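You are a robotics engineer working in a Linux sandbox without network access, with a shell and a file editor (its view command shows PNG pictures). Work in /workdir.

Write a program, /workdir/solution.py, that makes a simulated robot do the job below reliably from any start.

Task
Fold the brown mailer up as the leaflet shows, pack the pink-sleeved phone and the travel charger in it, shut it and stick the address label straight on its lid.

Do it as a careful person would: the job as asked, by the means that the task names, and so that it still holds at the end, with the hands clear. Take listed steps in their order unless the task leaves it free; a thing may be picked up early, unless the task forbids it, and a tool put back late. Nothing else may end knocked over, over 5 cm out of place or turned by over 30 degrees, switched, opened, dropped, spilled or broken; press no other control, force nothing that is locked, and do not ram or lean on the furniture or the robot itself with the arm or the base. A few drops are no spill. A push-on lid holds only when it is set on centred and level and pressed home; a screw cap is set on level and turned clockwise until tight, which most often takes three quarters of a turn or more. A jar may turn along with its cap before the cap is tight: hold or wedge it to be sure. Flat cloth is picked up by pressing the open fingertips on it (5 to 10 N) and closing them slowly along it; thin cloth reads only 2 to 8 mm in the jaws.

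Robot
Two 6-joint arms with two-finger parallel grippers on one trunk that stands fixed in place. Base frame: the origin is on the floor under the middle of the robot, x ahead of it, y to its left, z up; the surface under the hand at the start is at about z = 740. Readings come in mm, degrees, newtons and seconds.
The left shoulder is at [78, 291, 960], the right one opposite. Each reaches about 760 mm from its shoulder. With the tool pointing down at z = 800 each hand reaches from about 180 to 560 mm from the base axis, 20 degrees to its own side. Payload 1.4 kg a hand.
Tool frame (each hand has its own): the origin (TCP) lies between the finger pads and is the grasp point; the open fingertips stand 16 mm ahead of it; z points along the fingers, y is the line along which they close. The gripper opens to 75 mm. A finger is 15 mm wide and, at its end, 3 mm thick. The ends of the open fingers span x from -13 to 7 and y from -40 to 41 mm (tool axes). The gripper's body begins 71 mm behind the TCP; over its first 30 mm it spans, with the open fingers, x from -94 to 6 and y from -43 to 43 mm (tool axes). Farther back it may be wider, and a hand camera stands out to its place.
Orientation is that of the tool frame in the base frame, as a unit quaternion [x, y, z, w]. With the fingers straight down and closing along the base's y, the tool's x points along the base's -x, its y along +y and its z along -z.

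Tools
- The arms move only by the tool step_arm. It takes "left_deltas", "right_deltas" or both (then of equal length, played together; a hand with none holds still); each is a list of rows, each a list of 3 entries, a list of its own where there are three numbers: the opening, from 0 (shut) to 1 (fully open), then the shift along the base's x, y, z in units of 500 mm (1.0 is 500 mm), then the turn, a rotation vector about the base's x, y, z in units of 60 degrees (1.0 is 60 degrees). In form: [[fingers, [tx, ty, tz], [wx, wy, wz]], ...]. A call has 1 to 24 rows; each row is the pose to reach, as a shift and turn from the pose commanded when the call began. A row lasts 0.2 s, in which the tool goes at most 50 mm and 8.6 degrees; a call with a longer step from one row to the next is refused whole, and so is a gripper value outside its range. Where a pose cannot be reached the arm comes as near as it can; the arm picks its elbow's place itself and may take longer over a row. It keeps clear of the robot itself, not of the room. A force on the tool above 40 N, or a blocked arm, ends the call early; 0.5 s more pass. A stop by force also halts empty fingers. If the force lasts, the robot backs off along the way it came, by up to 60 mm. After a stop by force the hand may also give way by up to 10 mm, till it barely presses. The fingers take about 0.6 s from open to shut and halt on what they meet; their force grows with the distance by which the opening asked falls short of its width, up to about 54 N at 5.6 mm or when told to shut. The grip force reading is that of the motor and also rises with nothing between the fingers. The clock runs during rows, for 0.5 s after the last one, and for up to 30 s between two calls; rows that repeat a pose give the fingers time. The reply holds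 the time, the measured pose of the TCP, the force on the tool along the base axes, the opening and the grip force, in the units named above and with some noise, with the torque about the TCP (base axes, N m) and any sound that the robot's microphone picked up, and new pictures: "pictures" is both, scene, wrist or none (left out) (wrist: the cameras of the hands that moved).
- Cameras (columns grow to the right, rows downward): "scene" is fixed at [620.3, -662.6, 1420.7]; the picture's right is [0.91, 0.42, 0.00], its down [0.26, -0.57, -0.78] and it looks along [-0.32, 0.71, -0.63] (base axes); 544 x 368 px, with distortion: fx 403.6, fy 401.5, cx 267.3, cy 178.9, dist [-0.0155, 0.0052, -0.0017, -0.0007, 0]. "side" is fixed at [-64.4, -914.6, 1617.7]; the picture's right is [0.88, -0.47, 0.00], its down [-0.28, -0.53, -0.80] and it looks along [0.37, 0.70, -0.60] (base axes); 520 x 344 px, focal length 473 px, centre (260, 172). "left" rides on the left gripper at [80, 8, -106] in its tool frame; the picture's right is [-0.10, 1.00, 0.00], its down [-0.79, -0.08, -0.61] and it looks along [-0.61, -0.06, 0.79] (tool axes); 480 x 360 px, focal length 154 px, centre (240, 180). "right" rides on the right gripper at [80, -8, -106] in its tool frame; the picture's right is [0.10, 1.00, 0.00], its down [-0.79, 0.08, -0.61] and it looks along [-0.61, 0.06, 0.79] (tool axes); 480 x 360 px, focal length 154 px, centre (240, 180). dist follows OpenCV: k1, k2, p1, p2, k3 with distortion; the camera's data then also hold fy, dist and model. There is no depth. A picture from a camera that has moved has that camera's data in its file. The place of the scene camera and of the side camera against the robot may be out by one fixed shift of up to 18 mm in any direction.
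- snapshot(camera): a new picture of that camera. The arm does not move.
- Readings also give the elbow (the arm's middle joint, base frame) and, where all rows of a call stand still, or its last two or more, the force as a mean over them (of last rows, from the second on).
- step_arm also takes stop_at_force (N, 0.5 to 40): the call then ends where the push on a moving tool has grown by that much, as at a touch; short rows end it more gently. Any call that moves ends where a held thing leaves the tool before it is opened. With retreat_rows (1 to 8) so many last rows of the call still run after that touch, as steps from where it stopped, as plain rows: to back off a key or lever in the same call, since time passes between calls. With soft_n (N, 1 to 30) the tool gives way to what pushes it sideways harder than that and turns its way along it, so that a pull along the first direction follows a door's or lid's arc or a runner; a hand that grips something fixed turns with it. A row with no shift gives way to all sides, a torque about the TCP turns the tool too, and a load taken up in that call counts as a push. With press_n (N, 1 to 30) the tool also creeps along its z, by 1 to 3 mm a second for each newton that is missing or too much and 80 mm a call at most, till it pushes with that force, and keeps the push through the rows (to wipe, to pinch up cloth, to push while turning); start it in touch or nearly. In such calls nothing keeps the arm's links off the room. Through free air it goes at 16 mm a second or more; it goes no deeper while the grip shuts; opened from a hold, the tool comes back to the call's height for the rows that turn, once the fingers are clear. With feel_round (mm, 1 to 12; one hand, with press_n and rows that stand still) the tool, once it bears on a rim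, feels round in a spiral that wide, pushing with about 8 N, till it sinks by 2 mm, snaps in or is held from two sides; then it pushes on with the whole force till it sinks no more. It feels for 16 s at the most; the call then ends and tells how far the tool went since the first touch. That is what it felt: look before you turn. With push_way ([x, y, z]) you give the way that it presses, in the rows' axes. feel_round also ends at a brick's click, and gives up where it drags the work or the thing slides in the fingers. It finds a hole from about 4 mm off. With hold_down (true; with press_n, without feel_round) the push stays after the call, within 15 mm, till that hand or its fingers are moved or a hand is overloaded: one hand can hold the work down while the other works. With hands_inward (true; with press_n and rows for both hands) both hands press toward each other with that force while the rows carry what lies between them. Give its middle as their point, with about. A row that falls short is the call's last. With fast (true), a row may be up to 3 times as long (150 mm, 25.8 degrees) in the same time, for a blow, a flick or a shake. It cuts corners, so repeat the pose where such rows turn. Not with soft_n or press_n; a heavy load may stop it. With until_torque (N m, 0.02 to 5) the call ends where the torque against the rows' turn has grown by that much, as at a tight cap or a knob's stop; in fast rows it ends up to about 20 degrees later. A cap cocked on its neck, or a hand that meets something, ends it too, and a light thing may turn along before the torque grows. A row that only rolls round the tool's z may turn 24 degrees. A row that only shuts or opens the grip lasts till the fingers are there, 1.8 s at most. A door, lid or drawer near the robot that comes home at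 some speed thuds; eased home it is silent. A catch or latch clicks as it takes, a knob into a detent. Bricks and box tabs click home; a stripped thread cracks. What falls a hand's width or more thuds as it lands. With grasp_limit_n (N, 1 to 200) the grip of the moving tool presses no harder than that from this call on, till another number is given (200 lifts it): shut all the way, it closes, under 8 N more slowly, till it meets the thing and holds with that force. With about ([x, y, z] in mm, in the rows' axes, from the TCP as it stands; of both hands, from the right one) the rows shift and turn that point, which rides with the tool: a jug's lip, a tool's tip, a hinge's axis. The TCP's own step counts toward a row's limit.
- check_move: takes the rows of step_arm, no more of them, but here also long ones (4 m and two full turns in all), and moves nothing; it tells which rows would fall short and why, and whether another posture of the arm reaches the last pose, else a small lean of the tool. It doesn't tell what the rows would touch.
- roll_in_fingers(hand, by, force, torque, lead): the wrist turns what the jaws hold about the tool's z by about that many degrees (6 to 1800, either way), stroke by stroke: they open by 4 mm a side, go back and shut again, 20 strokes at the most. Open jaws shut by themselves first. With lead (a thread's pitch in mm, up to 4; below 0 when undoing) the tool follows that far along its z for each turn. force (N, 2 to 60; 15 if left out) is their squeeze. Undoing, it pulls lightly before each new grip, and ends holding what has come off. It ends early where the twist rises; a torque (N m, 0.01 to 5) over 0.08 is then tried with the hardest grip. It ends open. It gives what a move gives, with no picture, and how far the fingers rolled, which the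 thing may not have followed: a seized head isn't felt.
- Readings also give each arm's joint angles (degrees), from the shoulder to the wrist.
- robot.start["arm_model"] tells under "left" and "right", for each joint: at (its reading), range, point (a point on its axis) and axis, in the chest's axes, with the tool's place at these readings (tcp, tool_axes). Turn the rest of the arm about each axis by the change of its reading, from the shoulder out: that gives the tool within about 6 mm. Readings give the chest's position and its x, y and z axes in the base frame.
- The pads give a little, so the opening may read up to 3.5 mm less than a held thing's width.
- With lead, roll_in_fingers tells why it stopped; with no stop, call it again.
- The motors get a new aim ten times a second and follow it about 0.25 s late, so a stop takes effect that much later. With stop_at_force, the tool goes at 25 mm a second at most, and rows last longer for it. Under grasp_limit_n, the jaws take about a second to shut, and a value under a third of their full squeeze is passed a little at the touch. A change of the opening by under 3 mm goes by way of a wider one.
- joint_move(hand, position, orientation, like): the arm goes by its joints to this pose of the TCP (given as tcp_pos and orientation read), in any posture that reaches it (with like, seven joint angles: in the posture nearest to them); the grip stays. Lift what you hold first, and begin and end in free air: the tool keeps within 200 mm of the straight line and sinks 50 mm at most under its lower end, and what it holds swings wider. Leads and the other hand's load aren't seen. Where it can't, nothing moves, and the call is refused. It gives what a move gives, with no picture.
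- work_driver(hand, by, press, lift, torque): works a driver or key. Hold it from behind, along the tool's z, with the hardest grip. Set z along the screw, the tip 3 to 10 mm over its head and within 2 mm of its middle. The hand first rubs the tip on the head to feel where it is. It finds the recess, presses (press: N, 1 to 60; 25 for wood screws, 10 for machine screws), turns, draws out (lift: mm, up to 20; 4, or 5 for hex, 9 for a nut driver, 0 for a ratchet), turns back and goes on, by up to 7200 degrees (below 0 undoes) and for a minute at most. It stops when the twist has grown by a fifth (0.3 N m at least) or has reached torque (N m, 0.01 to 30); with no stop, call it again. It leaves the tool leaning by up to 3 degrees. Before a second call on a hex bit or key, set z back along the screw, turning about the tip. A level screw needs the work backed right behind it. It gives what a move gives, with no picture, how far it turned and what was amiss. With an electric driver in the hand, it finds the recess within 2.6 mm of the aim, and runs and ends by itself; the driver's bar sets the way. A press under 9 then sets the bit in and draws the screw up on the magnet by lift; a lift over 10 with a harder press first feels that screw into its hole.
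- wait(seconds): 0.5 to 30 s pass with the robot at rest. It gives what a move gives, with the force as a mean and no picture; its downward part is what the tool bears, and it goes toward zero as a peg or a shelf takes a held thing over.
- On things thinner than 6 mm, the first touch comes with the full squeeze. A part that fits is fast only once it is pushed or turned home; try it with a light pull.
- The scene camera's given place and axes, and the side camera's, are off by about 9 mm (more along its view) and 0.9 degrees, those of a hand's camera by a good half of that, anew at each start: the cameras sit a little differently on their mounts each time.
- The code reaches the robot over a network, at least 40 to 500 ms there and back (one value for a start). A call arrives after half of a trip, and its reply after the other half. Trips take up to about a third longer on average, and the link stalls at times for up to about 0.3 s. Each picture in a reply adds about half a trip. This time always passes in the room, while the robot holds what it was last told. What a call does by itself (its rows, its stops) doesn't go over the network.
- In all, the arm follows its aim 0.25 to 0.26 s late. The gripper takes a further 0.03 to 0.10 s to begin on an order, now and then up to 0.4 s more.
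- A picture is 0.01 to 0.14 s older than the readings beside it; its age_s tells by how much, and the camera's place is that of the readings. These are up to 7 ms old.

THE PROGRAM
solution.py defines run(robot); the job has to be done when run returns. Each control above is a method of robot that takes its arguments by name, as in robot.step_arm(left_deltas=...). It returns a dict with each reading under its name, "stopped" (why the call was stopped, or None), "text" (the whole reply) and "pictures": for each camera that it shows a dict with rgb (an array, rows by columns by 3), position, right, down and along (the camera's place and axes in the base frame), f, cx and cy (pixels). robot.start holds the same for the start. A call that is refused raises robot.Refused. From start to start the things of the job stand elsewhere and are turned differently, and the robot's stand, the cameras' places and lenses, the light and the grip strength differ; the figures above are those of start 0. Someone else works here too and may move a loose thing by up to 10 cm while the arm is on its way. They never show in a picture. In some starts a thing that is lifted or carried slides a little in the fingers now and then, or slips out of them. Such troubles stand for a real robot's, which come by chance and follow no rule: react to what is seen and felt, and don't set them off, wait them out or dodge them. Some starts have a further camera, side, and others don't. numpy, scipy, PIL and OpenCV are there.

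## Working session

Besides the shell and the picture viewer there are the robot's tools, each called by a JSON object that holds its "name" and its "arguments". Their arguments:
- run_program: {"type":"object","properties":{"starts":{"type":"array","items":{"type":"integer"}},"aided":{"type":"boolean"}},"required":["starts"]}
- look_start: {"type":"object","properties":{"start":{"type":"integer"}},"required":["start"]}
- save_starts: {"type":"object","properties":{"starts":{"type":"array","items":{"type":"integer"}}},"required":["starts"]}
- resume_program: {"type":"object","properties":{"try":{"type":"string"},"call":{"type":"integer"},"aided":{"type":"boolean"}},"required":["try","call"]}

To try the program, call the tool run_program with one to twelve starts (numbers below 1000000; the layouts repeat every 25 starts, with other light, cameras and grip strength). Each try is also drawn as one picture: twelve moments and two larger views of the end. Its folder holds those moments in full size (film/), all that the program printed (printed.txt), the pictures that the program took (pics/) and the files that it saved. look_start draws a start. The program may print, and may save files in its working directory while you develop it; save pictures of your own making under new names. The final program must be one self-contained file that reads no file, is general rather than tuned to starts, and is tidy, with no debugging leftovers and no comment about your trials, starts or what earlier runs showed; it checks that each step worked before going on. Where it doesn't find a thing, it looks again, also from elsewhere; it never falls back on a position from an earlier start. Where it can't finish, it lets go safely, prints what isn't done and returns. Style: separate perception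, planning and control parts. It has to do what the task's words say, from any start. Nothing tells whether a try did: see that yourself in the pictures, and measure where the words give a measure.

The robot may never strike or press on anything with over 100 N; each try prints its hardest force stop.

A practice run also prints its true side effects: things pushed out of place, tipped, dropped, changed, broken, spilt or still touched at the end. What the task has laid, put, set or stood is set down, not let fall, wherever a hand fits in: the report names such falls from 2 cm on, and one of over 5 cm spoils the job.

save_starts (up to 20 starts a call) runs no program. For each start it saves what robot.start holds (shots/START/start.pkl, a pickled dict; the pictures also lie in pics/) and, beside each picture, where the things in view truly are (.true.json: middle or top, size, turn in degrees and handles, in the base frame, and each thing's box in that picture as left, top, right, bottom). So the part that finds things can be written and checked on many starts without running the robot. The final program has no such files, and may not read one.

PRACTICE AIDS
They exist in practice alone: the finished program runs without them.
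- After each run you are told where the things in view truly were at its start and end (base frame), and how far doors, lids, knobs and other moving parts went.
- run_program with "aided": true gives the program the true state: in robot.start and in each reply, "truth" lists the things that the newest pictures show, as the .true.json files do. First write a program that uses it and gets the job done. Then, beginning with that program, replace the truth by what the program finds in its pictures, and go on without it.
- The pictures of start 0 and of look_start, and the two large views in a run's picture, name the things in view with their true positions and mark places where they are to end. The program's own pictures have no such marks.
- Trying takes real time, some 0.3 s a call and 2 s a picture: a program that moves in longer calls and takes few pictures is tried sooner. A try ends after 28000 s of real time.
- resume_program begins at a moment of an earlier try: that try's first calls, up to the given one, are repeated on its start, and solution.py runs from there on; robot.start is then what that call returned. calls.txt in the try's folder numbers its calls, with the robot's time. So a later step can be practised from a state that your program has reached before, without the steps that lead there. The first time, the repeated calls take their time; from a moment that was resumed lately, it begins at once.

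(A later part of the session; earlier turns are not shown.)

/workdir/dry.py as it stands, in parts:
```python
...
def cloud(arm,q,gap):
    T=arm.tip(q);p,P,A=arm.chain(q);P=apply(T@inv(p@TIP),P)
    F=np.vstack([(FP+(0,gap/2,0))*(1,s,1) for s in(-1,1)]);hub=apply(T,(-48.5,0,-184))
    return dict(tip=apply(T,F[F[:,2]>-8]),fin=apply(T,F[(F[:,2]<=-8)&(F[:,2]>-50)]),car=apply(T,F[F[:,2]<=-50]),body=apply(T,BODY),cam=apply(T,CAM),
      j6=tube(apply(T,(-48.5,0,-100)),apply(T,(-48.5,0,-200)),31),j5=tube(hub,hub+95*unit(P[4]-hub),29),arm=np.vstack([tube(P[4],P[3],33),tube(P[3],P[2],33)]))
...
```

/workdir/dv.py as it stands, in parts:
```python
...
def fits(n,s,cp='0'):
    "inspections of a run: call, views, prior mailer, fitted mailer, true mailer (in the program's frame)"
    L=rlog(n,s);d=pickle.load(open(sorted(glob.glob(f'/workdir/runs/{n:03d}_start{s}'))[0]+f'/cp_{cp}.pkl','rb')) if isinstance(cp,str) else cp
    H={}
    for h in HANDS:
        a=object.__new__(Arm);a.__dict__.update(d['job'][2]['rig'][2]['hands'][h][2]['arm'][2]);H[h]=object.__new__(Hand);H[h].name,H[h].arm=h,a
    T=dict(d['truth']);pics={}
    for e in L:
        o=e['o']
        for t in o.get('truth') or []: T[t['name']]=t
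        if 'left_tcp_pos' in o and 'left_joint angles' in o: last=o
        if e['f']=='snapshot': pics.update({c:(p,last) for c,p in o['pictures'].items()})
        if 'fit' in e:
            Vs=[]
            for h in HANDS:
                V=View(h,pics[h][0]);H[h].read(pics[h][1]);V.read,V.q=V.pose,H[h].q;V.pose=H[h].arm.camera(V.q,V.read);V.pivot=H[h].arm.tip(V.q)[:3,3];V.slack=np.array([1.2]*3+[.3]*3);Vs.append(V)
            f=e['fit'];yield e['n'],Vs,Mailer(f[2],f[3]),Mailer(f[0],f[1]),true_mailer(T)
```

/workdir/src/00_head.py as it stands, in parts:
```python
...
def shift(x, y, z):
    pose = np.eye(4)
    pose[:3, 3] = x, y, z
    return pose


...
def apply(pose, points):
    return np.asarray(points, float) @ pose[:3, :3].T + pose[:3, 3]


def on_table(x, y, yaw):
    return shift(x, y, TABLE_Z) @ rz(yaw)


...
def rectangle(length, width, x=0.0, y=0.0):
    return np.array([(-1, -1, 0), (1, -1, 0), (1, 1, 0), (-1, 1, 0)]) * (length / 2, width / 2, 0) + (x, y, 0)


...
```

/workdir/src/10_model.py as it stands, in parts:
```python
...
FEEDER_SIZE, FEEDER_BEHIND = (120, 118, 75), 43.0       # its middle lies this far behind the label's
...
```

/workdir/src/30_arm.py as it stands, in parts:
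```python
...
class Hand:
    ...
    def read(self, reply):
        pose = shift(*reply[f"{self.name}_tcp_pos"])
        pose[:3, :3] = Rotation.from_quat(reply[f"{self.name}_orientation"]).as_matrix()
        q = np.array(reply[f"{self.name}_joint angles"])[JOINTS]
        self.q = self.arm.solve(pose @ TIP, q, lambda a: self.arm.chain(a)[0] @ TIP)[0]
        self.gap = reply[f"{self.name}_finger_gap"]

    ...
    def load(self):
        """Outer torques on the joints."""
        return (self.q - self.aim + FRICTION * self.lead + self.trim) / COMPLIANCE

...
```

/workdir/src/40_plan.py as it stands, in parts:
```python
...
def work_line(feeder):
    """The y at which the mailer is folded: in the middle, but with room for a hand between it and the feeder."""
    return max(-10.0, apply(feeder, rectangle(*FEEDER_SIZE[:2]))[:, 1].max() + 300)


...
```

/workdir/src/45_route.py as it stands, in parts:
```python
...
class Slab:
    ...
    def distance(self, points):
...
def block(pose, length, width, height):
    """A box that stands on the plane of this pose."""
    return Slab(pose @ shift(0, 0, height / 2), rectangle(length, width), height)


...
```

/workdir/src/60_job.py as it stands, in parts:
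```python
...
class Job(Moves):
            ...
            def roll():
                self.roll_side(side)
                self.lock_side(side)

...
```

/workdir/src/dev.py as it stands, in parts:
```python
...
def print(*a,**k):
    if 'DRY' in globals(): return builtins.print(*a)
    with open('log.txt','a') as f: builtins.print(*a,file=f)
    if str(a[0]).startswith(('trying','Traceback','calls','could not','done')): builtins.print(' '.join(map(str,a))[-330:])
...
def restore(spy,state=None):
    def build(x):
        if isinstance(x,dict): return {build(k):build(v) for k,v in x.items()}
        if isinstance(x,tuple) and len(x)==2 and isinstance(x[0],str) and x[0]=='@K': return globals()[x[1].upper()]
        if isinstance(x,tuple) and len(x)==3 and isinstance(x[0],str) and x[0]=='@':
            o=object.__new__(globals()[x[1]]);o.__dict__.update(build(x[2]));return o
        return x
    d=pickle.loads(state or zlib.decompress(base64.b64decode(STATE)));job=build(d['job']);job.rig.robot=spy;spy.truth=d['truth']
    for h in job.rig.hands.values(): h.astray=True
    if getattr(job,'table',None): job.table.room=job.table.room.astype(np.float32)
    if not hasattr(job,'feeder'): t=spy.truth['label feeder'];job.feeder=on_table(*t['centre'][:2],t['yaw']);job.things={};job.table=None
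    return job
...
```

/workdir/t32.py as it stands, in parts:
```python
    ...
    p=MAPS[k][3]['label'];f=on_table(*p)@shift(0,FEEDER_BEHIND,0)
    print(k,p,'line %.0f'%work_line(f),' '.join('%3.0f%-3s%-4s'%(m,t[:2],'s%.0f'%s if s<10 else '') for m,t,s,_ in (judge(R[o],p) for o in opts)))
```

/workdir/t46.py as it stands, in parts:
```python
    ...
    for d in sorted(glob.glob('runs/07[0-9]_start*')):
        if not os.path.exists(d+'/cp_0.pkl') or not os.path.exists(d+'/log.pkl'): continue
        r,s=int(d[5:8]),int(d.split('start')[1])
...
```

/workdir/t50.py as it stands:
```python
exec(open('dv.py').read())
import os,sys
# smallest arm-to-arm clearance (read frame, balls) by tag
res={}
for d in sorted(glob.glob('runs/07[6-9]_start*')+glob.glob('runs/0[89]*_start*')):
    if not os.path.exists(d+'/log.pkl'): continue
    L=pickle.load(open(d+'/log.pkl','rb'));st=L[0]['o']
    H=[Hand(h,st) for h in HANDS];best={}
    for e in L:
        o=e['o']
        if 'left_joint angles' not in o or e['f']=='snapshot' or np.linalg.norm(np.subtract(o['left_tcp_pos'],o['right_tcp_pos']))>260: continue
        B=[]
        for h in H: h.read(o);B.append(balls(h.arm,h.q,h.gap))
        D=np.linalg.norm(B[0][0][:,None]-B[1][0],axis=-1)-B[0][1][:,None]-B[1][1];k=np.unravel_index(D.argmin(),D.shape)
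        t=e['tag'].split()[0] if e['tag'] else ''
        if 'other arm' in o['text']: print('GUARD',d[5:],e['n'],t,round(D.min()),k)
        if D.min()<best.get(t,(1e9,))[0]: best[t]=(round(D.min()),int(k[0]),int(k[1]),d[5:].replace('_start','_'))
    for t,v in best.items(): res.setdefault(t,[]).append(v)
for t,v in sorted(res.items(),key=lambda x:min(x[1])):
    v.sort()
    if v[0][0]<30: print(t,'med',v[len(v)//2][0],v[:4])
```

```bash
cd /workdir; cat dry.py; cat ed.py; cat tb.py
```

```text
# dry.py: kinematic dry run of solution.py's experiment (no robot); prints joint margins (-v all) and clearances (-cN: below N mm)
import sys,numpy as np
sys.modules['sol']=type(sys)('sol')
G=sys.modules['sol'].__dict__;exec(compile(open('/workdir/solution.py').read(),'solution.py','exec'),G)
globals().update({k:v for k,v in G.items() if not k.startswith('__')})
LV=np.array([(0,-7,4,3),(20,-28,4,5.5),(45,-50,4,11),(55,-70,5,22),(62,-100,6,24),(75,-100,6,24)],float)
def _finger():
    P=[]
    for z in np.r_[np.arange(0,55,3.),55,58,62,68,75]:
        x0,x1,t=[np.interp(z,LV[:,0],LV[:,k]) for k in (1,2,3)]
        P+=[(x,y,-z) for x in np.linspace(x0,x1,int((x1-x0)/6)+2) for y in (0,t)]
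    return np.array(P)
FP=_finger();_g=lambda *r:np.stack(np.meshgrid(*r),-1).reshape(-1,3)
BODY=_g(np.linspace(-100,3,16),np.linspace(-43,43,12),[-84,-100,-116.]);CAM=np.vstack([_g(*[[-12,0,12.]]*3)+(83,0,-135),_g(np.arange(-20,80,8.),[0],[-135])])
def tube(a,b,r):
    w=unit(b-a);e=unit(np.cross(w,(.3,.5,.8)));f=np.cross(w,e);t=np.arange(0,360,20)
    return np.vstack([a+s*(b-a)+k*r*(np.outer(cosd(t),e)+np.outer(sind(t),f)) for s in np.linspace(0,1,int(np.linalg.norm(b-a)/12)+2) for k in ((1,.5) if s in(0,1) else (1,))])
def cloud(arm,q,gap):
    T=arm.tip(q);p,P,A=arm.chain(q);P=apply(T@inv(p@TIP),P)
    F=np.vstack([(FP+(0,gap/2,0))*(1,s,1) for s in(-1,1)]);hub=apply(T,(-48.5,0,-184))
    return dict(tip=apply(T,F[F[:,2]>-8]),fin=apply(T,F[(F[:,2]<=-8)&(F[:,2]>-50)]),car=apply(T,F[F[:,2]<=-50]),body=apply(T,BODY),cam=apply(T,CAM),
      j6=tube(apply(T,(-48.5,0,-100)),apply(T,(-48.5,0,-200)),31),j5=tube(hub,hub+95*unit(P[4]-hub),29),arm=np.vstack([tube(P[4],P[3],33),tube(P[3],P[2],33)]))
HULL={n:cv2.convexHull(p.outline[:,:2].astype(np.float32))[:,0].astype(float) for n,p in PANELS.items()}
def dist(P,name,frame,far=40):
    L=apply(inv(frame),P);L=L[np.abs(L[:,2])<far]
    if not len(L): return far
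    h=HULL[name];e=np.roll(h,-1,0)-h;w=L[:,None,:2]-h
    d=np.linalg.norm(w-np.clip((w*e).sum(-1)/(e*e).sum(-1),0,1)[...,None]*e,axis=-1).min(1)
    d[(e[:,0]*w[...,1]-e[:,1]*w[...,0]>=0).all(1)]=0
    return np.hypot(d,np.maximum(np.abs(L[:,2])-1.5,0)).min()
nm=lambda n:n if isinstance(n,str) else n[0]+'LR'[n[1]>0]
def clearance(C,mailer,show,ignore=()):
    out={}
    for n,f in mailer.frames().items():
        if nm(n) in ignore or n in ignore or n[0] in ignore: continue
        for k,P in C.items():
            if k=='tip' or (k=='fin' and abs(f[2,2])>.99 and f[2,3]<745): continue
            d=dist(P,n,f)
            if d<show: out[k+'/'+nm(n)]=d
    for k,P in C.items():
        if k not in('tip','fin') and P[:,2].min()-TABLE_Z<show: out[k+'/table']=P[:,2].min()-TABLE_Z
    return out
class Fake:
    truth={};n=0;log=[{}];tag='';all=False
    def angles(s): return ''
    def snapshot(s,**k): pass
    def wait(s,**k): pass
    def box(s): return job.mailer.place.copy()
SHOW=([float(a[2:]) for a in sys.argv if a.startswith('-c')]+[0])[0]
def fr_width(): return sys._getframe(2).f_locals['thing'].kind.size[1]
def dmove(self,paths,**o):
    import traceback;from scipy.spatial import cKDTree
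    fr=traceback.extract_stack()[-2];where=f'{fr.name}:{fr.lineno}'
    for name,s in paths.items():
        H=self[name];rows,end=H.rows([s] if isinstance(s,Stop) else s)
        A=np.array([a for a,_ in rows]);m=np.minimum(A-H.arm.limits[0],H.arm.limits[1]-A).min(0)
        step=np.abs(np.diff(np.vstack([H.aim,A]),axis=0)).max()
        if m.min()<4 or step>20 or '-v' in sys.argv: print('   ',where,name,len(rows),'q',A[-1],'margin',m.min().round(1),m.argmin(),'step',step.round())
        if SHOW:
            O=self[HANDS[1-HANDS.index(name)]];T=cKDTree(np.vstack(list(cloud(O.arm,O.arm.solve(O.goal,O.plan)[0],O.opening).values())));res={}
            keep=H.push,H.aim;H.push=np.zeros(3);H.aim=H.arm.solve(H.goal,H.plan)[0];free=H.rows([x._replace(push=(0,0,0)) for x in ([s] if isinstance(s,Stop) else s)])[0];H.push,H.aim=keep
            for i,(q,gap) in enumerate(free):
                C=cloud(H.arm,q,gap);c=clearance(C,job.mailer,SHOW,getattr(job,'ignore',()))
                for k,P in C.items():
                    d=T.query(P)[0].min()
                    if d<SHOW+5: c[k+'/OTHER']=d
                if C['cam'][:,0].mean()<205 and C['cam'][:,2].mean()<880: c['camx']=C['cam'][:,0].mean()
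                for k,d in c.items():
                    if d<res.get(k,(1e9,))[0]: res[k]=(d,i)
            if res: print('  ',where,name[0],len(free),' '.join(f'{k}:{d:.0f}@{i}' for k,(d,i) in sorted(res.items(),key=lambda x:x[1])[:7]))
        H.goal,H.push,H.plan,H.lead=end;H.q=H.plan.copy();H.aim,H.opening=rows[-1];H.gap=H.opening
        if fr.name=='pick' and H.gap==0: H.gap=fr_width()
Rig.move=dmove;Rig.settle=lambda *a,**k:None
Bench.inspect=lambda s,*a:s.park(-1,1);Job.look_again=lambda *a:True;Bench.search=lambda s,k,*a:s.things[k];Rig.anchor=lambda s,n:setattr(s[n],'astray',False);G['shows']=lambda *a:False;Job.label_on_lid=lambda s:(20,0,0);Rig.look=lambda *a:None
G['checkpoint']=lambda *a:None;G['DRY']=True
if '-t' not in sys.argv: G['tell']=lambda job,tag,*a,**k:None
job=restore(Fake());job.rig.robot.log=[{'o':{}}]
if __name__=='__main__':
    try: experiment(job,job.rig.robot);print('dry ok')
    except Trouble as e:
        import traceback;print([f'{f.name}:{f.lineno}' for f in traceback.extract_tb(e.__traceback__)],e,[H.plan for H in job.rig.hands.values()])
def sub(f,a,b,n=1):
    p=f'/workdir/src/{f}.py' if not f.endswith('.py') else f
    s=open(p).read();assert s.count(a)>=1,('missing',a[:60]);assert n==0 or s.count(a)==n,('count',s.count(a),a[:60]);open(p,'w').write(s.replace(a,b))
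def between(f,a,b,new):
    p=f'/workdir/src/{f}.py';s=open(p).read();i=s.index(a);j=s.index(b,i) if b else len(s);open(p,'w').write(s[:i]+new+s[j:])
import pickle,sys,numpy as np
np.set_printoptions(precision=0,suppress=True)
L=pickle.load(open(f'runs/{int(sys.argv[1]):03d}_start{sys.argv[2]}/log.pkl','rb'));names=sys.argv[5:] or ['brown mailer']
for e in L:
    o=e['o']
    if int(sys.argv[3])<=e['n']<=int(sys.argv[4]) and 'left_tcp_pos' in o and e['f']!='snapshot':
        print(e['n'],e['f'][:4],e['tag'],np.array(o['left_tcp_pos']),np.array(o['left_force']),round(o['left_finger_gap']),np.array(o['right_tcp_pos']),np.array(o['right_force']),round(o['right_finger_gap']),[(np.array(t['centre']),t.get('yaw',t.get('now'))) for t in o.get('truth') or [] if t['name'] in names])
```

```bash
cd /workdir; sed -n 112,140p runs/077_start16/log.txt | cut -c1-220; python3 tb.py 77 16 306 313; python3 t50.py
```

```text
FIT#261 [397.1 41.6 -91.3] in583 sh0.94 fo0.77 d[8.1 4.6 0.7] fw=79(85) bw=86(86) rlw=0(-4)
clamped r[68.3 59.8 208. ] e[0.3 -0.3 -0.2] F[0.3 -0.3 -7.9] g2 | 389,36,742 -92 t0 lid=1 rbe=90 bw=88
behind l[-125.4 93.4 41.4] e[0. 1.3 0.7] F[-0.7 -1.4 0.9] g0 | 
ear l[-68.3 44.3 25.8] e[-10.2 0.8 -0.3] F[2.1 2.3 -1.3] g0 | lid=4 bw=86 lbe=172
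FIT#272 [396.5 41.4 -91.3] in576 sh0.92 fo0.76 d[7.5 5.4 0.7] fw=80(85) rlw=0(-4)
CP 3 272
== fold the side walls t=780
edge l[-203.1 -8.8 4.3] e[-5.8 -5.2 1.8] F[5.4 0.7 -5.2] g45 | 389,37,741 -92 t0 lbe=90
lifted l[-153.7 -8.3 89.3] e[8.2 -4.1 -0.6] F[2. -0. -1.] g45 | 389,36,741 -92 t0 low=38 lwt=12 liw=11
up l[-144.5 -7.4 87.6] e[2.4 -2. 1.4] F[1.2 0.5 -0.6] g73 | 389,37,741 -92 t0 low=78 lwt=7 liw=6
over l[-105.7 -15.4 84.8] e[-1.4 0.9 -1.3] F[1.4 -0.5 -0.5] g73 | low=90 lwt=21 liw=13
level l[-81. -16.4 39.1] e[-0.9 0.7 -1.2] F[0.1 -0.3 -1.1] g73 | lwt=87 liw=11
near l[-88.3 -19.7 23.4] e[0.8 5.5 5.6] F[0.8 0. -2.7] g24 | lwt=98 liw=62
squeezed l[-94.9 -19.4 22.8] e[-0.1 -1.4 -1.2] F[-0.2 0. 0.7] g9 | 390,36,742 -92 t0 lwt=69 liw=111 TAB u91.86 z3.06
  #291 step_arm heard: click, click
eased l[-96.3 -19.3 4.2] e[-1.5 -1.3 0.2] F[0.2 0.3 -0.6] g11 | 390,36,741 -92 t0 lwt=81 liw=99 TAB u91.49 z1.75
open l[-100.9 -20. 4.6] e[-6.1 -2. 0.6] F[1.1 0.5 -1.5] g22 |  TAB u91.39 z1.75
FIT#298 [397.4 40.6 -91.4] in547 sh0.91 fo0.75 d[7.4 4.6 0.6] fw=79(85) low=85(90) lwt=90(81) liw=90(98) rlw=0(-4)
edge r[196.4 -6.7 3.2] e[-0.9 -3.1 0.7] F[-4.1 0.6 -3.1] g45 | 
lifted r[150. -6. 91.6] e[-11.8 -1.8 1.7] F[-1.9 0.7 -2.1] g45 | riw=10 rwt=11 row=42
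  #311 step_arm stopped in row 10 (right hand): the force on the tool passed its limit at 40 N (the readings are from after the stop); the commanded pose is now the measured one
trying again: stopped in row 10 (right hand): the force on the tool passed its limit at 40 N (the readings are from after the stop); the commanded pose is now the measured one
FIT#323 [391.2 50.4 -90.5] in522 sh0.94 fo0.75 d[6.2 4.4 0.5] low=84(90) lwt=90(81) liw=90(98) rlw=0(-4) row=19(17)
pinch r[46.4 -58.3 46.3] e[1.4 -0.2 -1.3] F[-0.1 -0. 0.4] g2 | 381,47,742 -91 t0 lid=0 rwt=1 row=17 fw=90
carried r[44.7 -59.3 46.2] e[-0.3 -1.2 -1.4] F[0. 0.3 0.3] g2 | 388,41,742 -90 t0 
FIT#330 [396.6 45.3 -89.5] in531 sh0.91 fo0.72 d[8.6 4.3 0.5] fw=80(90) low=84(90) lwt=90(81) liw=90(98) rlw=0(-4)
up r[142.8 -5.6 88.5] e[-4. -0.1 2.2] F[-0.7 0.2 -0.6] g75 | 388,41,741 -90 t0 riw=7 rwt=8 row=78
over r[104.2 -15.5 84.3] e[-0.1 0.8 -1.7] F[-0.9 -0.4 -0.1] g75 | riw=13 rwt=22 row=90
level r[80.2 -16.4 40.4] e[0.1 0.6 0. ] F[-0.5 0.1 -1.9] g75 | riw=11 rwt=85
306 step open [357.  95. 752.] [-1. -0. 28.] 0 [ 379. -163.  758.] [-1. -4.  4.] 45 [(array([390.,  36., 741.]), -92.0)]
307 step edge [357.  95. 752.] [-1. -0. 27.] 0 [ 379. -153.  800.] [-0. -4.  0.] 45 [(array([390.,  36., 741.]), -92.0)]
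308 step edge [357.  95. 752.] [-1. -0. 27.] 0 [ 378. -123.  841.] [ 0. -1.  0.] 45 [(array([390.,  36., 741.]), -92.0)]
309 step edge [357.  95. 752.] [-0.  1. 28.] 0 [ 379. -120.  843.] [-0. -2. -1.] 45 [(array([390.,  36., 741.]), -92.0)]
310 step lifted [357.  95. 752.] [-0.  0. 27.] 0 [ 379. -172.  806.] [1. 0. 1.] 44 [(array([390.,  36., 741.]), -92.0)]
311 step lifted [362.  90. 760.] [-0.  2. 10.] 0 [ 356. -194.  770.] [-0.  0.  0.] 0 [(array([390.,  36., 741.]), -92.0)]
312 step lifted [366.  89. 761.] [0. 0. 2.] 26 [ 356. -194.  770.] [-1.  0.  0.] 0 [(array([390.,  36., 742.]), -92.0)]
313 step lifted [366.  89. 761.] [ 1. -0.  2.] 26 [ 357. -195.  770.] [-1. -1.  2.] 26 [(array([390.,  37., 741.]), -92.0)]
GUARD 076_start11 360 pinch -4 (np.int64(27), np.int64(19))
GUARD 076_start11 380 grip 6 (np.int64(26), np.int64(15))
GUARD 076_start11 410 grip 14 (np.int64(26), np.int64(15))
GUARD 076_start11 437 grip 14 (np.int64(26), np.int64(15))
GUARD 076_start11 466 grip 15 (np.int64(26), np.int64(15))
GUARD 076_start11 495 grip 14 (np.int64(26), np.int64(15))
GUARD 077_start8 279 level 5 (np.int64(27), np.int64(27))
GUARD 077_start8 280 level 5 (np.int64(27), np.int64(27))
GUARD 077_start8 281 level 6 (np.int64(27), np.int64(27))
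GUARD 077_start8 372 p18 -2 (np.int64(27), np.int64(27))
laid med 7 [(-5, 1, 0, '077_18'), (0, 2, 1, '077_3'), (1, 1, 0, '077_16'), (1, 1, 8, '077_7')]
pinch med 128 [(-4, 27, 19, '076_11'), (83, 27, 17, '076_5'), (89, 18, 27, '076_13'), (117, 15, 9, '077_8')]
p18 med 137 [(-2, 27, 27, '077_8'), (137, 15, 12, '076_13'), (142, 15, 12, '077_3')]
near med 27 [(0, 4, 15, '077_10'), (7, 4, 15, '077_19'), (8, 7, 12, '077_17'), (8, 7, 12, '077_8')]
again med 9 [(2, 15, 13, '077_8'), (6, 27, 27, '076_1'), (8, 4, 15, '077_19'), (9, 4, 15, '077_10')]
level med 18 [(4, 27, 27, '077_8'), (6, 27, 27, '077_18'), (8, 27, 27, '076_1'), (10, 27, 27, '076_6')]
grip med 66 [(6, 27, 15, '076_11'), (44, 27, 15, '077_18'), (54, 27, 15, '077_3'), (57, 27, 15, '077_9')]
eased med 24 [(7, 7, 12, '077_8'), (12, 20, 7, '076_1'), (13, 4, 15, '077_10'), (18, 7, 12, '077_17')]
open med 30 [(7, 7, 12, '077_8'), (13, 4, 15, '077_10'), (17, 0, 7, '076_1'), (18, 4, 7, '077_19')]
squeezed med 23 [(8, 7, 12, '077_8'), (13, 4, 15, '077_10'), (14, 27, 27, '076_1'), (18, 7, 12, '077_17')]
on med 22 [(11, 15, 15, '076_5'), (14, 15, 15, '077_18'), (16, 7, 15, '077_7'), (16, 15, 15, '077_3')]
carried med 107 [(15, 15, 9, '077_8'), (29, 7, 9, '077_17'), (30, 1, 7, '077_19'), (30, 2, 7, '076_1')]
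over med 33 [(17, 15, 9, '076_5'), (17, 15, 9, '077_8'), (20, 15, 9, '076_13'), (24, 1, 7, '076_11')]
round med 36 [(20, 7, 7, '077_18'), (25, 7, 7, '076_11'), (27, 7, 7, '077_3'), (29, 7, 7, '076_5')]
behind med 32 [(22, 15, 15, '077_8'), (24, 7, 7, '076_11'), (25, 15, 7, '076_5'), (25, 15, 7, '077_18')]
```

```bash
cd /workdir; cat > t51.py <<'E'
# clearance of the true right hand to the feeder, by tag, in a run
exec(open('dv.py').read())
src=open('dry.py').read();exec(src[src.index('LV='):src.index('HULL=')])
import sys,os
run=int(sys.argv[1])
for d in sorted(glob.glob(f'runs/{run:03d}_start*')):
    if not os.path.exists(d+'/cp_0.pkl'): continue
    L=pickle.load(open(d+'/log.pkl','rb'));c=pickle.load(open(d+'/cp_0.pkl','rb'));J=c['job'][2]
    a=object.__new__(Arm);a.__dict__.update(J['rig'][2]['hands']['right'][2]['arm'][2]);H=object.__new__(Hand);H.name,H.arm='right',a
    F=block(J['feeder'],*FEEDER_SIZE);t=c['truth']['label feeder'];best={}
    for e in L:
        o=e['o']
        if e['n']<c['n'] or 'left_joint angles' not in o or e['f']=='snapshot' or e['tag'] in('home','shut','laid','wiped','swung'): continue
        H.read(o);C=cloud(a,H.q,H.gap)
        for k,P in C.items():
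            x=F.distance(P).min();tg=e['tag'].split()[0] if e['tag'] else ''
            if x<best.get(tg,(40,))[0]: best[tg]=(round(x),k,e['n'])
    print(d[14:],np.round(t['centre'][:2]),t['yaw'],t['size'],J['feeder'][:2,3],'line %.0f'%work_line(J['feeder']),best)
E
python3 t51.py 77
```

```text
10 [ 393. -436.] -62.0 [120.0, 118.0, 75.0] [ 390.6 -441.3] line -10 {}Traceback (most recent call last):
  File "/workdir/t51.py", line 10, in <module>
    F=block(J['feeder'],*FEEDER_SIZE);t=c['truth']['label feeder'];best={}
                                        ~~~~~~~~~~^^^^^^^^^^^^^^^^
KeyError: 'label feeder'
```

```bash
cd /workdir; sed -i "s/t=c\['truth'\]\['label feeder'\]/t=c['truth'].get('label feeder',dict(centre=[0,0],yaw=0))/; s/,t\['size'\]//" t51.py; python3 t51.py 77
```

```text
10 [ 393. -436.] -62.0 [ 390.6 -441.3] line -10 {}
12 [0 0] 0 [ 382.8 -478.7] line -10 {}
14 [ 365. -440.] -91.0 [ 367.5 -440.4] line -10 {}
15 [ 401. -293.] -114.0 [ 390.6 -292.9] line 86 {'carried': (37, 'cam', 186), 'clamped': (31, 'cam', 386), 'behind': (30, 'cam', 387), 'ear': (36, 'cam', 189), 'open': (36, 'car', 305), 'lifted': (3, 'body', 311), 'wing40': (32, 'cam', 388), 'wing168': (30, 'cam', 391)}
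16 [ 384. -330.] -98.0 [ 393.8 -324.4] line 43 {'set': (-3, 'car', 80), 'down': (5, 'car', 81), 'open': (39, 'car', 305), 'lifted': (-3, 'body', 314), 'carried': (1, 'body', 333), 'clamped': (35, 'cam', 409), 'behind': (35, 'cam', 410), 'wing168': (32, 'cam', 414)}
17 [ 372. -280.] -82.0 [ 379.3 -282.9] line 85 {'crank': (35, 'cam', 143), 'round': (38, 'j6', 171), 'clamped': (36, 'cam', 202), 'open': (39, 'car', 276), 'lifted': (11, 'body', 282)}
18 [ 439. -414.] -121.0 [ 445.9 -416.1] line -10 {'lifted': (40, 'body', 285)}
19 [ 337. -355.] -89.0 [ 340.9 -355.2] line 6 {}
3 [ 424. -351.] -116.0 [ 414.7 -347.4] line 32 {'p18': (37, 'car', 275), 'lifted': (8, 'body', 281), 'wing168': (33, 'cam', 378)}
7 [ 286. -271.] -61.0 [ 288.2 -268.6] line 113 {'carried': (38, 'cam', 231), 'clamped': (25, 'cam', 243), 'behind': (38, 'cam', 233), 'ear': (38, 'cam', 234), 'lifted': (22, 'body', 322)}
8 [ 510. -335.] -82.0 [ 494.3 -338.1] line 29 {'set': (-3, 'car', 66), 'down': (-3, 'car', 67), 'crank': (17, 'j6', 138), 'round': (21, 'body', 170), 'lifted': (32, 'body', 274)}
9 [ 398. -325.] -77.0 [ 396.1 -324.7] line 47 {'round': (29, 'body', 108), 'down': (39, 'body', 109), 'crank': (33, 'cam', 161), 'open': (34, 'car', 286), 'lifted': (15, 'body', 293), 'clamped': (39, 'cam', 380), 'behind': (29, 'cam', 381), 'wing168': (31, 'cam', 385)}
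```

```bash
cd /workdir; cat scan.py; cat > t52.py <<'E'
exec(open('dv.py').read())
import json
for s in range(25):
    T={}
    for f in glob.glob(f'shots/{s}/pics/*.true.json'):
        j=json.load(open(f));j=j if isinstance(j,list) else j.get('things',j)
        for t in j: T[t['name']]=t
    t=T.get('label feeder')
    if t: F=on_table(*t['centre'][:2],t['yaw']);print(s,np.round(t['centre'][:2]),t['yaw'],'line %.0f'%work_line(F),end=' | ')
E
python3 t52.py; python3 tb.py 77 16 78 84; python3 tb.py 77 8 64 70
```

```text
# scan.py: kinematic scans of composite moves (exec it)
import sys,glob,pickle,numpy as np
G=globals()
for f in sorted(glob.glob('/workdir/src/[0-9]*.py')): exec(compile(open(f).read().replace("if router.lack > 3: print('   tight route', side, round(router.lack))","REC['lack']=max(REC['lack'],router.lack)"),f,'exec'))
np.set_printoptions(precision=0,suppress=True,linewidth=200)
tell=lambda *a,**k:None
START=pickle.load(open('/workdir/shots/2/start.pkl','rb'))
MAPS=pickle.load(open('/workdir/maps.pkl','rb'))
class FR:
    start=START
REC={}
def dmove(self,paths,**o):
    for name,s in paths.items():
        H=self[name];rows,end=H.rows([s] if isinstance(s,Stop) else s);A=np.array([a for a,_ in rows])
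        m=np.minimum(A-H.arm.limits[0],H.arm.limits[1]-A);m[:,2]-=10
        if m.min()<REC['margin'][0]: REC['margin']=(m.min(),name[0]+str(m.min(0).argmin()),sys._getframe(1).f_code.co_name,sys._getframe(1).f_lineno)
        O=self[HANDS[1-HANDS.index(name)]];oc,orr=balls(O.arm,O.plan,O.opening)
        for q,g in rows[::2]:
            c,r=balls(H.arm,q,g);fn=sys._getframe(1).f_code.co_name
            d=(ROBOT_STAND.distance(c)-r).min()
            if d<REC['stand'][0]: REC['stand']=(d,fn)
            if JOB.feeder is not None and fn not in('peel_label',):
                d=(block(JOB.feeder@shift(0,-6,0),FEEDER_SIZE[0],FEEDER_SIZE[1]+12,75).distance(c)-r).min()
                if d<REC['feeder'][0]: REC['feeder']=(d,fn)
        REC['rows']+=len(rows)
        H.goal,H.push,H.plan,H.lead=end;H.q=H.plan.copy();H.aim,H.opening=rows[-1];H.gap=H.opening
    REC['calls']+=1
Rig.move=dmove;Rig.settle=lambda *a,**k:None
def attempt(act,place,folds={},label=None,errors=None):
    global JOB
    REC.update(margin=(99,),stand=(99,),feeder=(99,),lack=0,rows=0,calls=0)
    JOB=job=Job(FR);job.mailer=Mailer(place,folds)
    for h in HANDS:
        H=job.rig[h]
        if errors is not None: H.arm.set_errors(errors[h]);H.forget_aim()
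    if label is not None: job.note_feeder(Thing(LABEL,label))
    try:
        job.park(-1,1);REC.update(lack=0);act(job)
    except Trouble as e:
        import traceback;return 'FAIL '+' '.join(f'{f.name}:{f.lineno}' for f in traceback.extract_tb(e.__traceback__)[2:-2])+' '+str(e)[4:9]
    f=lambda t:' '.join(f'{x:.0f}' if isinstance(x,float) else str(x) for x in t)
    return f"m[{f(REC['margin'])}] "+' '.join(f"{k}[{f(REC[k])}]" for k in('stand','feeder') if REC[k][0]<25)+(f" lack {REC['lack']:.0f}" if REC['lack']>3 else '')
F1={'front':85,('front_ear',-1):-14,('front_ear',1):-14}
F2={**F1,'back':85,('back_ear',-1):-7,('back_ear',1):-7}
F3={**F2,**{(w+'_ear',s):90 for w in('front','back') for s in(-1,1)}}
F4={**F3,'front':89,**{(c,s):90 for c in('outer','top','inner') for s in(-1,1)}}
F5={**F4,('wing',1):92,('wing',-1):92}
F6={**F5,'back':90,'lid':90,'tuck':90}
def ears(j):
    for w,s in (('front',-1),('front',1),('back',1),('back',-1)): j.fold_ear(s,w)
STEPS={'front':(lambda j:j.raise_front(-1),{}),'frontR':(lambda j:j.raise_front(1),{}),'back':(lambda j:j.raise_back(-1),F1),'backR':(lambda j:j.raise_back(1),F1),'ears':(ears,F2),
 'sideR':(lambda j:(j.roll_side(1),j.press_home(1)),F3),'sideL':(lambda j:(j.roll_side(-1),j.press_home(-1)),F3),
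 'wings':(lambda j:(j.fold_wing(1),j.fold_wing(-1)),F4),'lid':(lambda j:(j.crank_tuck(1),j.shut_lid(-1)),F5)}
def scan(step,places,label=None):
    for p in places: print(step,p,attempt(STEPS[step][0],p,STEPS[step][1],label),flush=True)
def record(act,folds,place=(380,0,-90)):
    "stops of a composite move in the mailer's frame, per hand"
    global JOB
    S={h:[] for h in HANDS};B=inv(on_table(*place));keep=Rig.move,Bench.travel,Bench.park,Moves.push_round
    def mv(self,paths,**o):
        f=sys._getframe(1)
        while f.f_code.co_name in('tr','pr','<genexpr>'): f=f.f_back
        for n,s in paths.items():
            H=self[n]
            for x in ([s] if isinstance(s,Stop) else s):
                S[n].append((B@x.pose,B[:3,:3]@np.array(x.push,float),x.gap if x.gap is not None else H.opening,f.f_code.co_name));H.goal=x.pose;H.opening=H.gap=S[n][-1][2]
    def tr(self,side,stop,*then,**o): mv(self.rig,{SIDE_HAND[side]:[stop,*then]})
    Rig.move,Bench.travel,Bench.park=mv,tr,lambda *a:None;pp=Hand.pose;Hand.pose=property(lambda s:s.goal)
    JOB=job=Job(FR);job.mailer=Mailer(place,folds)
    try: act(job)
    finally: Rig.move,Bench.travel,Bench.park,Moves.push_round=keep;Hand.pose=pp
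    for h in HANDS:
        out=[]
        for s in S[h]:
            if not out or np.abs(difference(s[0],out[-1][0])/(18,18,18,7,7,7)).max()>1 or np.abs(s[1]-out[-1][1]).max()>3: out.append(s)
        S[h]=out
    return S
ARMS={h:Arm(h,START) for h in HANDS}
SEED={h:np.array(START[h+'_joint angles'])[JOINTS] for h in HANDS}
def judge(S,place,feeder=None):
    B=on_table(*place);best=(99,'');st=99;fd=99
    for h in HANDS:
        A=ARMS[h];q=SEED[h]
        for P,F,g,fn in S[h]:
            q,miss=A.reach(B@P,q)
            if miss>1: return -9,h[0]+'x'+fn[:3],st,fd
            aim=q+(COMPLIANCE+FLEX)*(A.levers(q)@(B[:3,:3]@F));m=np.minimum(aim-A.limits[0],A.limits[1]-aim)
            if m.min()<best[0]: best=(m.min(),h[0]+str(m.argmin())+fn[:3])
            c,r=balls(A,q,g);st=min(st,(ROBOT_STAND.distance(c)-r).min())
            if feeder is not None: fd=min(fd,(feeder.distance(c)-r).min())
    return (*best,st,fd)
def table(S,xs,ys,yaws):
    for w in yaws:
        print('yaw',w,' y=',ys)
        for x in xs:
            R=[judge(S,(x,y,w)) for y in ys]
            print(f'  {x}',' '.join(f'{m:3.0f}{t:5}'+(f's{s:<3.0f}' if s<15 and m>-9 else '    ') for m,t,s,_ in R),flush=True)
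1 [ 343. -474.] -80.0 line -10 | 3 [ 424. -351.] -116.0 line 29 | 6 [ 478. -443.] -85.0 line -10 | 7 [ 286. -271.] -61.0 line 110 | 9 [ 398. -325.] -77.0 line 47 | 11 [ 476. -210.] -117.0 line 170 | 13 [ 425. -293.] -65.0 line 86 | 15 [ 401. -293.] -114.0 line 86 | 16 [ 384. -330.] -98.0 line 38 | 17 [ 372. -280.] -82.0 line 88 | 18 [ 439. -414.] -121.0 line -10 | 19 [ 337. -355.] -89.0 line 6 | 24 [ 346. -395.] -118.0 line -10 | 78 step set [458. 172. 764.] [0. 1. 1.] 0 [ 426. -224.  764.] [0. 0. 1.] 0 [(array([521.,   8., 741.]), 134.0)]
79 step set [461. 172. 763.] [-2.  0.  1.] 0 [ 426. -224.  764.] [ 0.  0. -0.] 0 [(array([521.,   8., 741.]), 134.0)]
80 step set [458. 173. 756.] [-0.  0.  4.] 0 [ 429. -224.  755.] [-0.  0.  5.] 0 [(array([521.,   8., 741.]), 134.0)]
81 step down [458. 168. 756.] [-1.  5.  5.] 0 [ 426. -209.  756.] [-1. -0.  1.] 0 [(array([521.,  10., 742.]), 134.0)]
82 step caged [322. 181. 756.] [2. 3. 3.] 0 [ 513. -141.  756.] [-2. -3.  2.] 0 [(array([465.,  94., 742.]), 169.0)]
83 step slid [315. 180. 757.] [3. 3. 3.] 0 [ 513. -139.  756.] [ 3. -2. -1.] 0 [(array([461.,  95., 742.]), 170.0)]
84 step more [291. 175. 756.] [1. 2. 4.] 0 [ 509. -131.  757.] [ 3. -1.  0.] 0 [(array([440., 100., 742.]), 174.0)]
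64 step set [447. 126. 766.] [1. 0. 0.] 0 [ 461. -214.  766.] [-1. -0.  1.] 0 [(array([450., -41., 741.]), -64.0)]
65 step set [443. 128. 764.] [-0.  0.  0.] 0 [ 461. -214.  766.] [ 1. -1.  0.] 0 [(array([450., -41., 741.]), -64.0)]
66 step set [440. 131. 758.] [-0.  0.  6.] 0 [ 462. -215.  761.] [-2.  0.  6.] 0 [(array([450., -41., 741.]), -64.0)]
67 step down [438. 126. 758.] [0. 3. 5.] 0 [ 460. -202.  758.] [ 2. -2.  2.] 0 [(array([450., -41., 741.]), -64.0)]
68 step caged [444. 183. 758.] [-3. -0.  0.] 0 [ 380. -126.  759.] [ 0. -1.  1.] 0 [(array([412.,  26., 741.]), -78.0)]
69 step slid [448. 186. 758.] [-2. -0.  4.] 0 [ 376. -122.  759.] [-0. -1. -0.] 0 [(array([412.,  30., 742.]), -80.0)]
70 step more [446. 194. 805.] [-1.  0. -0.] 0 [ 374. -131.  811.] [ 1.  1. -1.] 0 [(array([412.,  30., 741.]), -80.0)]
```

```bash
cd /workdir; python3 - <<'E'
import pickle,numpy as np
M=pickle.load(open('maps.pkl','rb'));m=M[11] if not isinstance(M,list) else M[11];print(type(m),[type(x) for x in m]);print(m[0],m[2],m[3])
E
grep -l "Slide(" t*.py; grep -n "def paint" -A12 src/20_see.py; grep -n "class Table" -A45 src/20_see.py; ls shots/0 shots/0/pics
```

```text
<class 'tuple'> [<class 'float'>, <class 'numpy.ndarray'>, <class 'numpy.ndarray'>, <class 'dict'>]
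328.0 [477.  48. -54.] {'phone': array([ 429.,  484., -128.]), 'charger': array([437., 301.,   4.]), 'label': array([ 438., -191., -117.])}
t33.py
t34.py
295:def paint(polygons, mask=None, origin=GRID[0, 0]):
296-    mask = np.zeros(GRID.shape[:2], np.float32) if mask is None else mask
297-    for polygon in polygons:
298-        cv2.fillPoly(mask, [np.round((polygon[:, 1::-1] - origin[::-1]) / CELL * 16).astype(np.int32)], 1, shift=4)
299-    return mask
300-
301-
302-def stencil(polygons, yaw, ring=0):
303-    """Weights that average over these polygons, turned by yaw, less the average over a ring of cells round them."""
304-    half = int(np.linalg.norm(np.vstack(polygons), axis=1).max() / CELL) + ring + 2
305-    mask = paint([apply(rz(yaw), p) for p in polygons], np.zeros((2 * half + 1,) * 2, np.float32), np.full(2, -half * CELL))
306-    if not ring:
307-        return mask / mask.sum()
391:class Table:
392-    """Where the table is clear: its near edge, and each cell's distance from all that must stay put."""
393-
394-    def __init__(self, views, blank, goods):
395-        mat = np.max([view.from_above(view.mat) * (np.linalg.norm(GRID - view.pose[:2, 3], axis=-1) < 1.8 * (view.pose[2, 3] - TABLE_Z))
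396-                      for view in views], axis=0) > 0.6
397-        ahead = mat[:, np.abs(GRID[0, :, 1]) < 280]
398-        self.edge = float(np.percentile(GRID[ahead.argmax(0), 0, 0], 35))
399-        loose = cv2.dilate(paint(blank.outlines() + [thing.outline() for thing in goods]), np.ones((9, 9))) > 0
400-        clear = (mat | loose | (GRID[..., 0] < self.edge + 16)) & (GRID[..., 0] > STAND_FRONT)
401-        clear = cv2.medianBlur(clear.astype(np.uint8), 5)
402-        self.room = cv2.distanceTransform(clear, cv2.DIST_L2, 5) * CELL
403-
404-    def room_at(self, points):
405-        return self.room[tuple(np.moveaxis(cells(points), -1, 0))]
shots/0:
pics
start.pkl

shots/0/pics:
000_left.json
000_left.png
000_left.true.json
000_right.json
000_right.png
000_right.true.json
000_scene.json
000_scene.png
000_scene.true.json
000_side.json
000_side.png
000_side.true.json
```

```bash
cd /workdir; cat t34.py; python3 - <<'E'
exec(open('dv.py').read())
M=pickle.load(open('maps.pkl','rb'))
for s in range(25):
    F=on_table(*M[s][3]['label'])@shift(0,FEEDER_BEHIND,0);c=apply(F,rectangle(*FEEDER_SIZE[:2]));P=np.vstack([np.linspace(a,b,20) for a,b in zip(c,np.roll(c,1,0))])
    print(s,'%.0f/%.0f'%(work_line(F),P[P[:,0]<430,1].max(initial=-999)+320),end=' | ')
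E
```

```text
exec(open('scan.py').read())
ims=[];job=Job(FR)
def ok(th,g): return job.leeway(-1,[shift(0,0,z)@th.pose@g for z in (0,70)])
for k in range(25):
    e,room,b,th=MAPS[k];T=object.__new__(Table);T.edge,T.room=e,np.array(room,np.float32)
    ST=stations(T,on_table(*th['label'])@shift(0,FEEDER_BEHIND,0));W=Slide(T,np.array(b,float),np.array(ST['front'],float))
    busy=footprint([o for p in list(W.places)+[ST[n] for n in('back','ears','sides')] for o in Mailer(p).outlines()],30)
    TH={K:Thing(K,th[K.name]) for K in(PHONE,CHARGER)};s=''
    I=np.dstack([np.minimum(T.room*8,120).astype(np.uint8)]*3).copy();I[busy,1]=200
    for K in TH: I[paint([TH[K].outline()])>0]=(255,80,255)
    for K in(PHONE,CHARGER):
        t=TH[K];up=max(ok(t,g) for g in grasps(K));inway=(busy&(paint([t.outline()])>0)).any();s+=f' {K.name} up {up:.0f}'+' WAY'*int(inway)
        if inway or up<6:
            other=TH[CHARGER if K is PHONE else PHONE];taken=busy|footprint([other.outline()],16)
            gs=[(i,g) for i,g in enumerate(grasps(K,LEANS)) if ok(t,g)>=6][:4]
            got=next(((i,n,p,f) for i,g in gs for n,p in enumerate(parking_places(T,taken,t)) for f in(0,180) if ok(Thing(K,np.add(p,(0,0,f))),g)>=8 and max(ok(Thing(K,p),u) for u in grasps(K))>=10),None)
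            if got: TH[K]=Thing(K,got[2]);s+=f' lean{LEANS[got[0]//2]} #{got[1]} {np.array(got[2])}';I[paint([TH[K].outline()])>0]=(0,255,255)
            else: s+=' NONE %d'%len(gs)
    print(k,s)
    I[int((e-100)/4)]=(255,0,0)
    I=I[:170,120:380][::-1,::-1].copy();cv2.putText(I,str(k),(5,15),0,.5,(255,255,255));ims.append(I)
cv2.imwrite('v/a.png',np.vstack([np.hstack(ims[i:i+5]) for i in range(0,25,5)]))
0 42/62 | 1 -10/-84 | 2 13/33 | 3 29/49 | 4 -10/-25 | 5 110/92 | 6 -10/-67 | 7 110/130 | 8 33/-679 | 9 47/65 | 10 -10/-35 | 11 170/145 | 12 -10/-94 | 13 86/93 | 14 -10/-59 | 15 86/106 | 16 38/58 | 17 87/107 | 18 -10/-12 | 19 6/26 | 20 -10/-25 | 21 -10/-30 | 22 10/30 | 23 74/92 | 24 -10/5 | 
```

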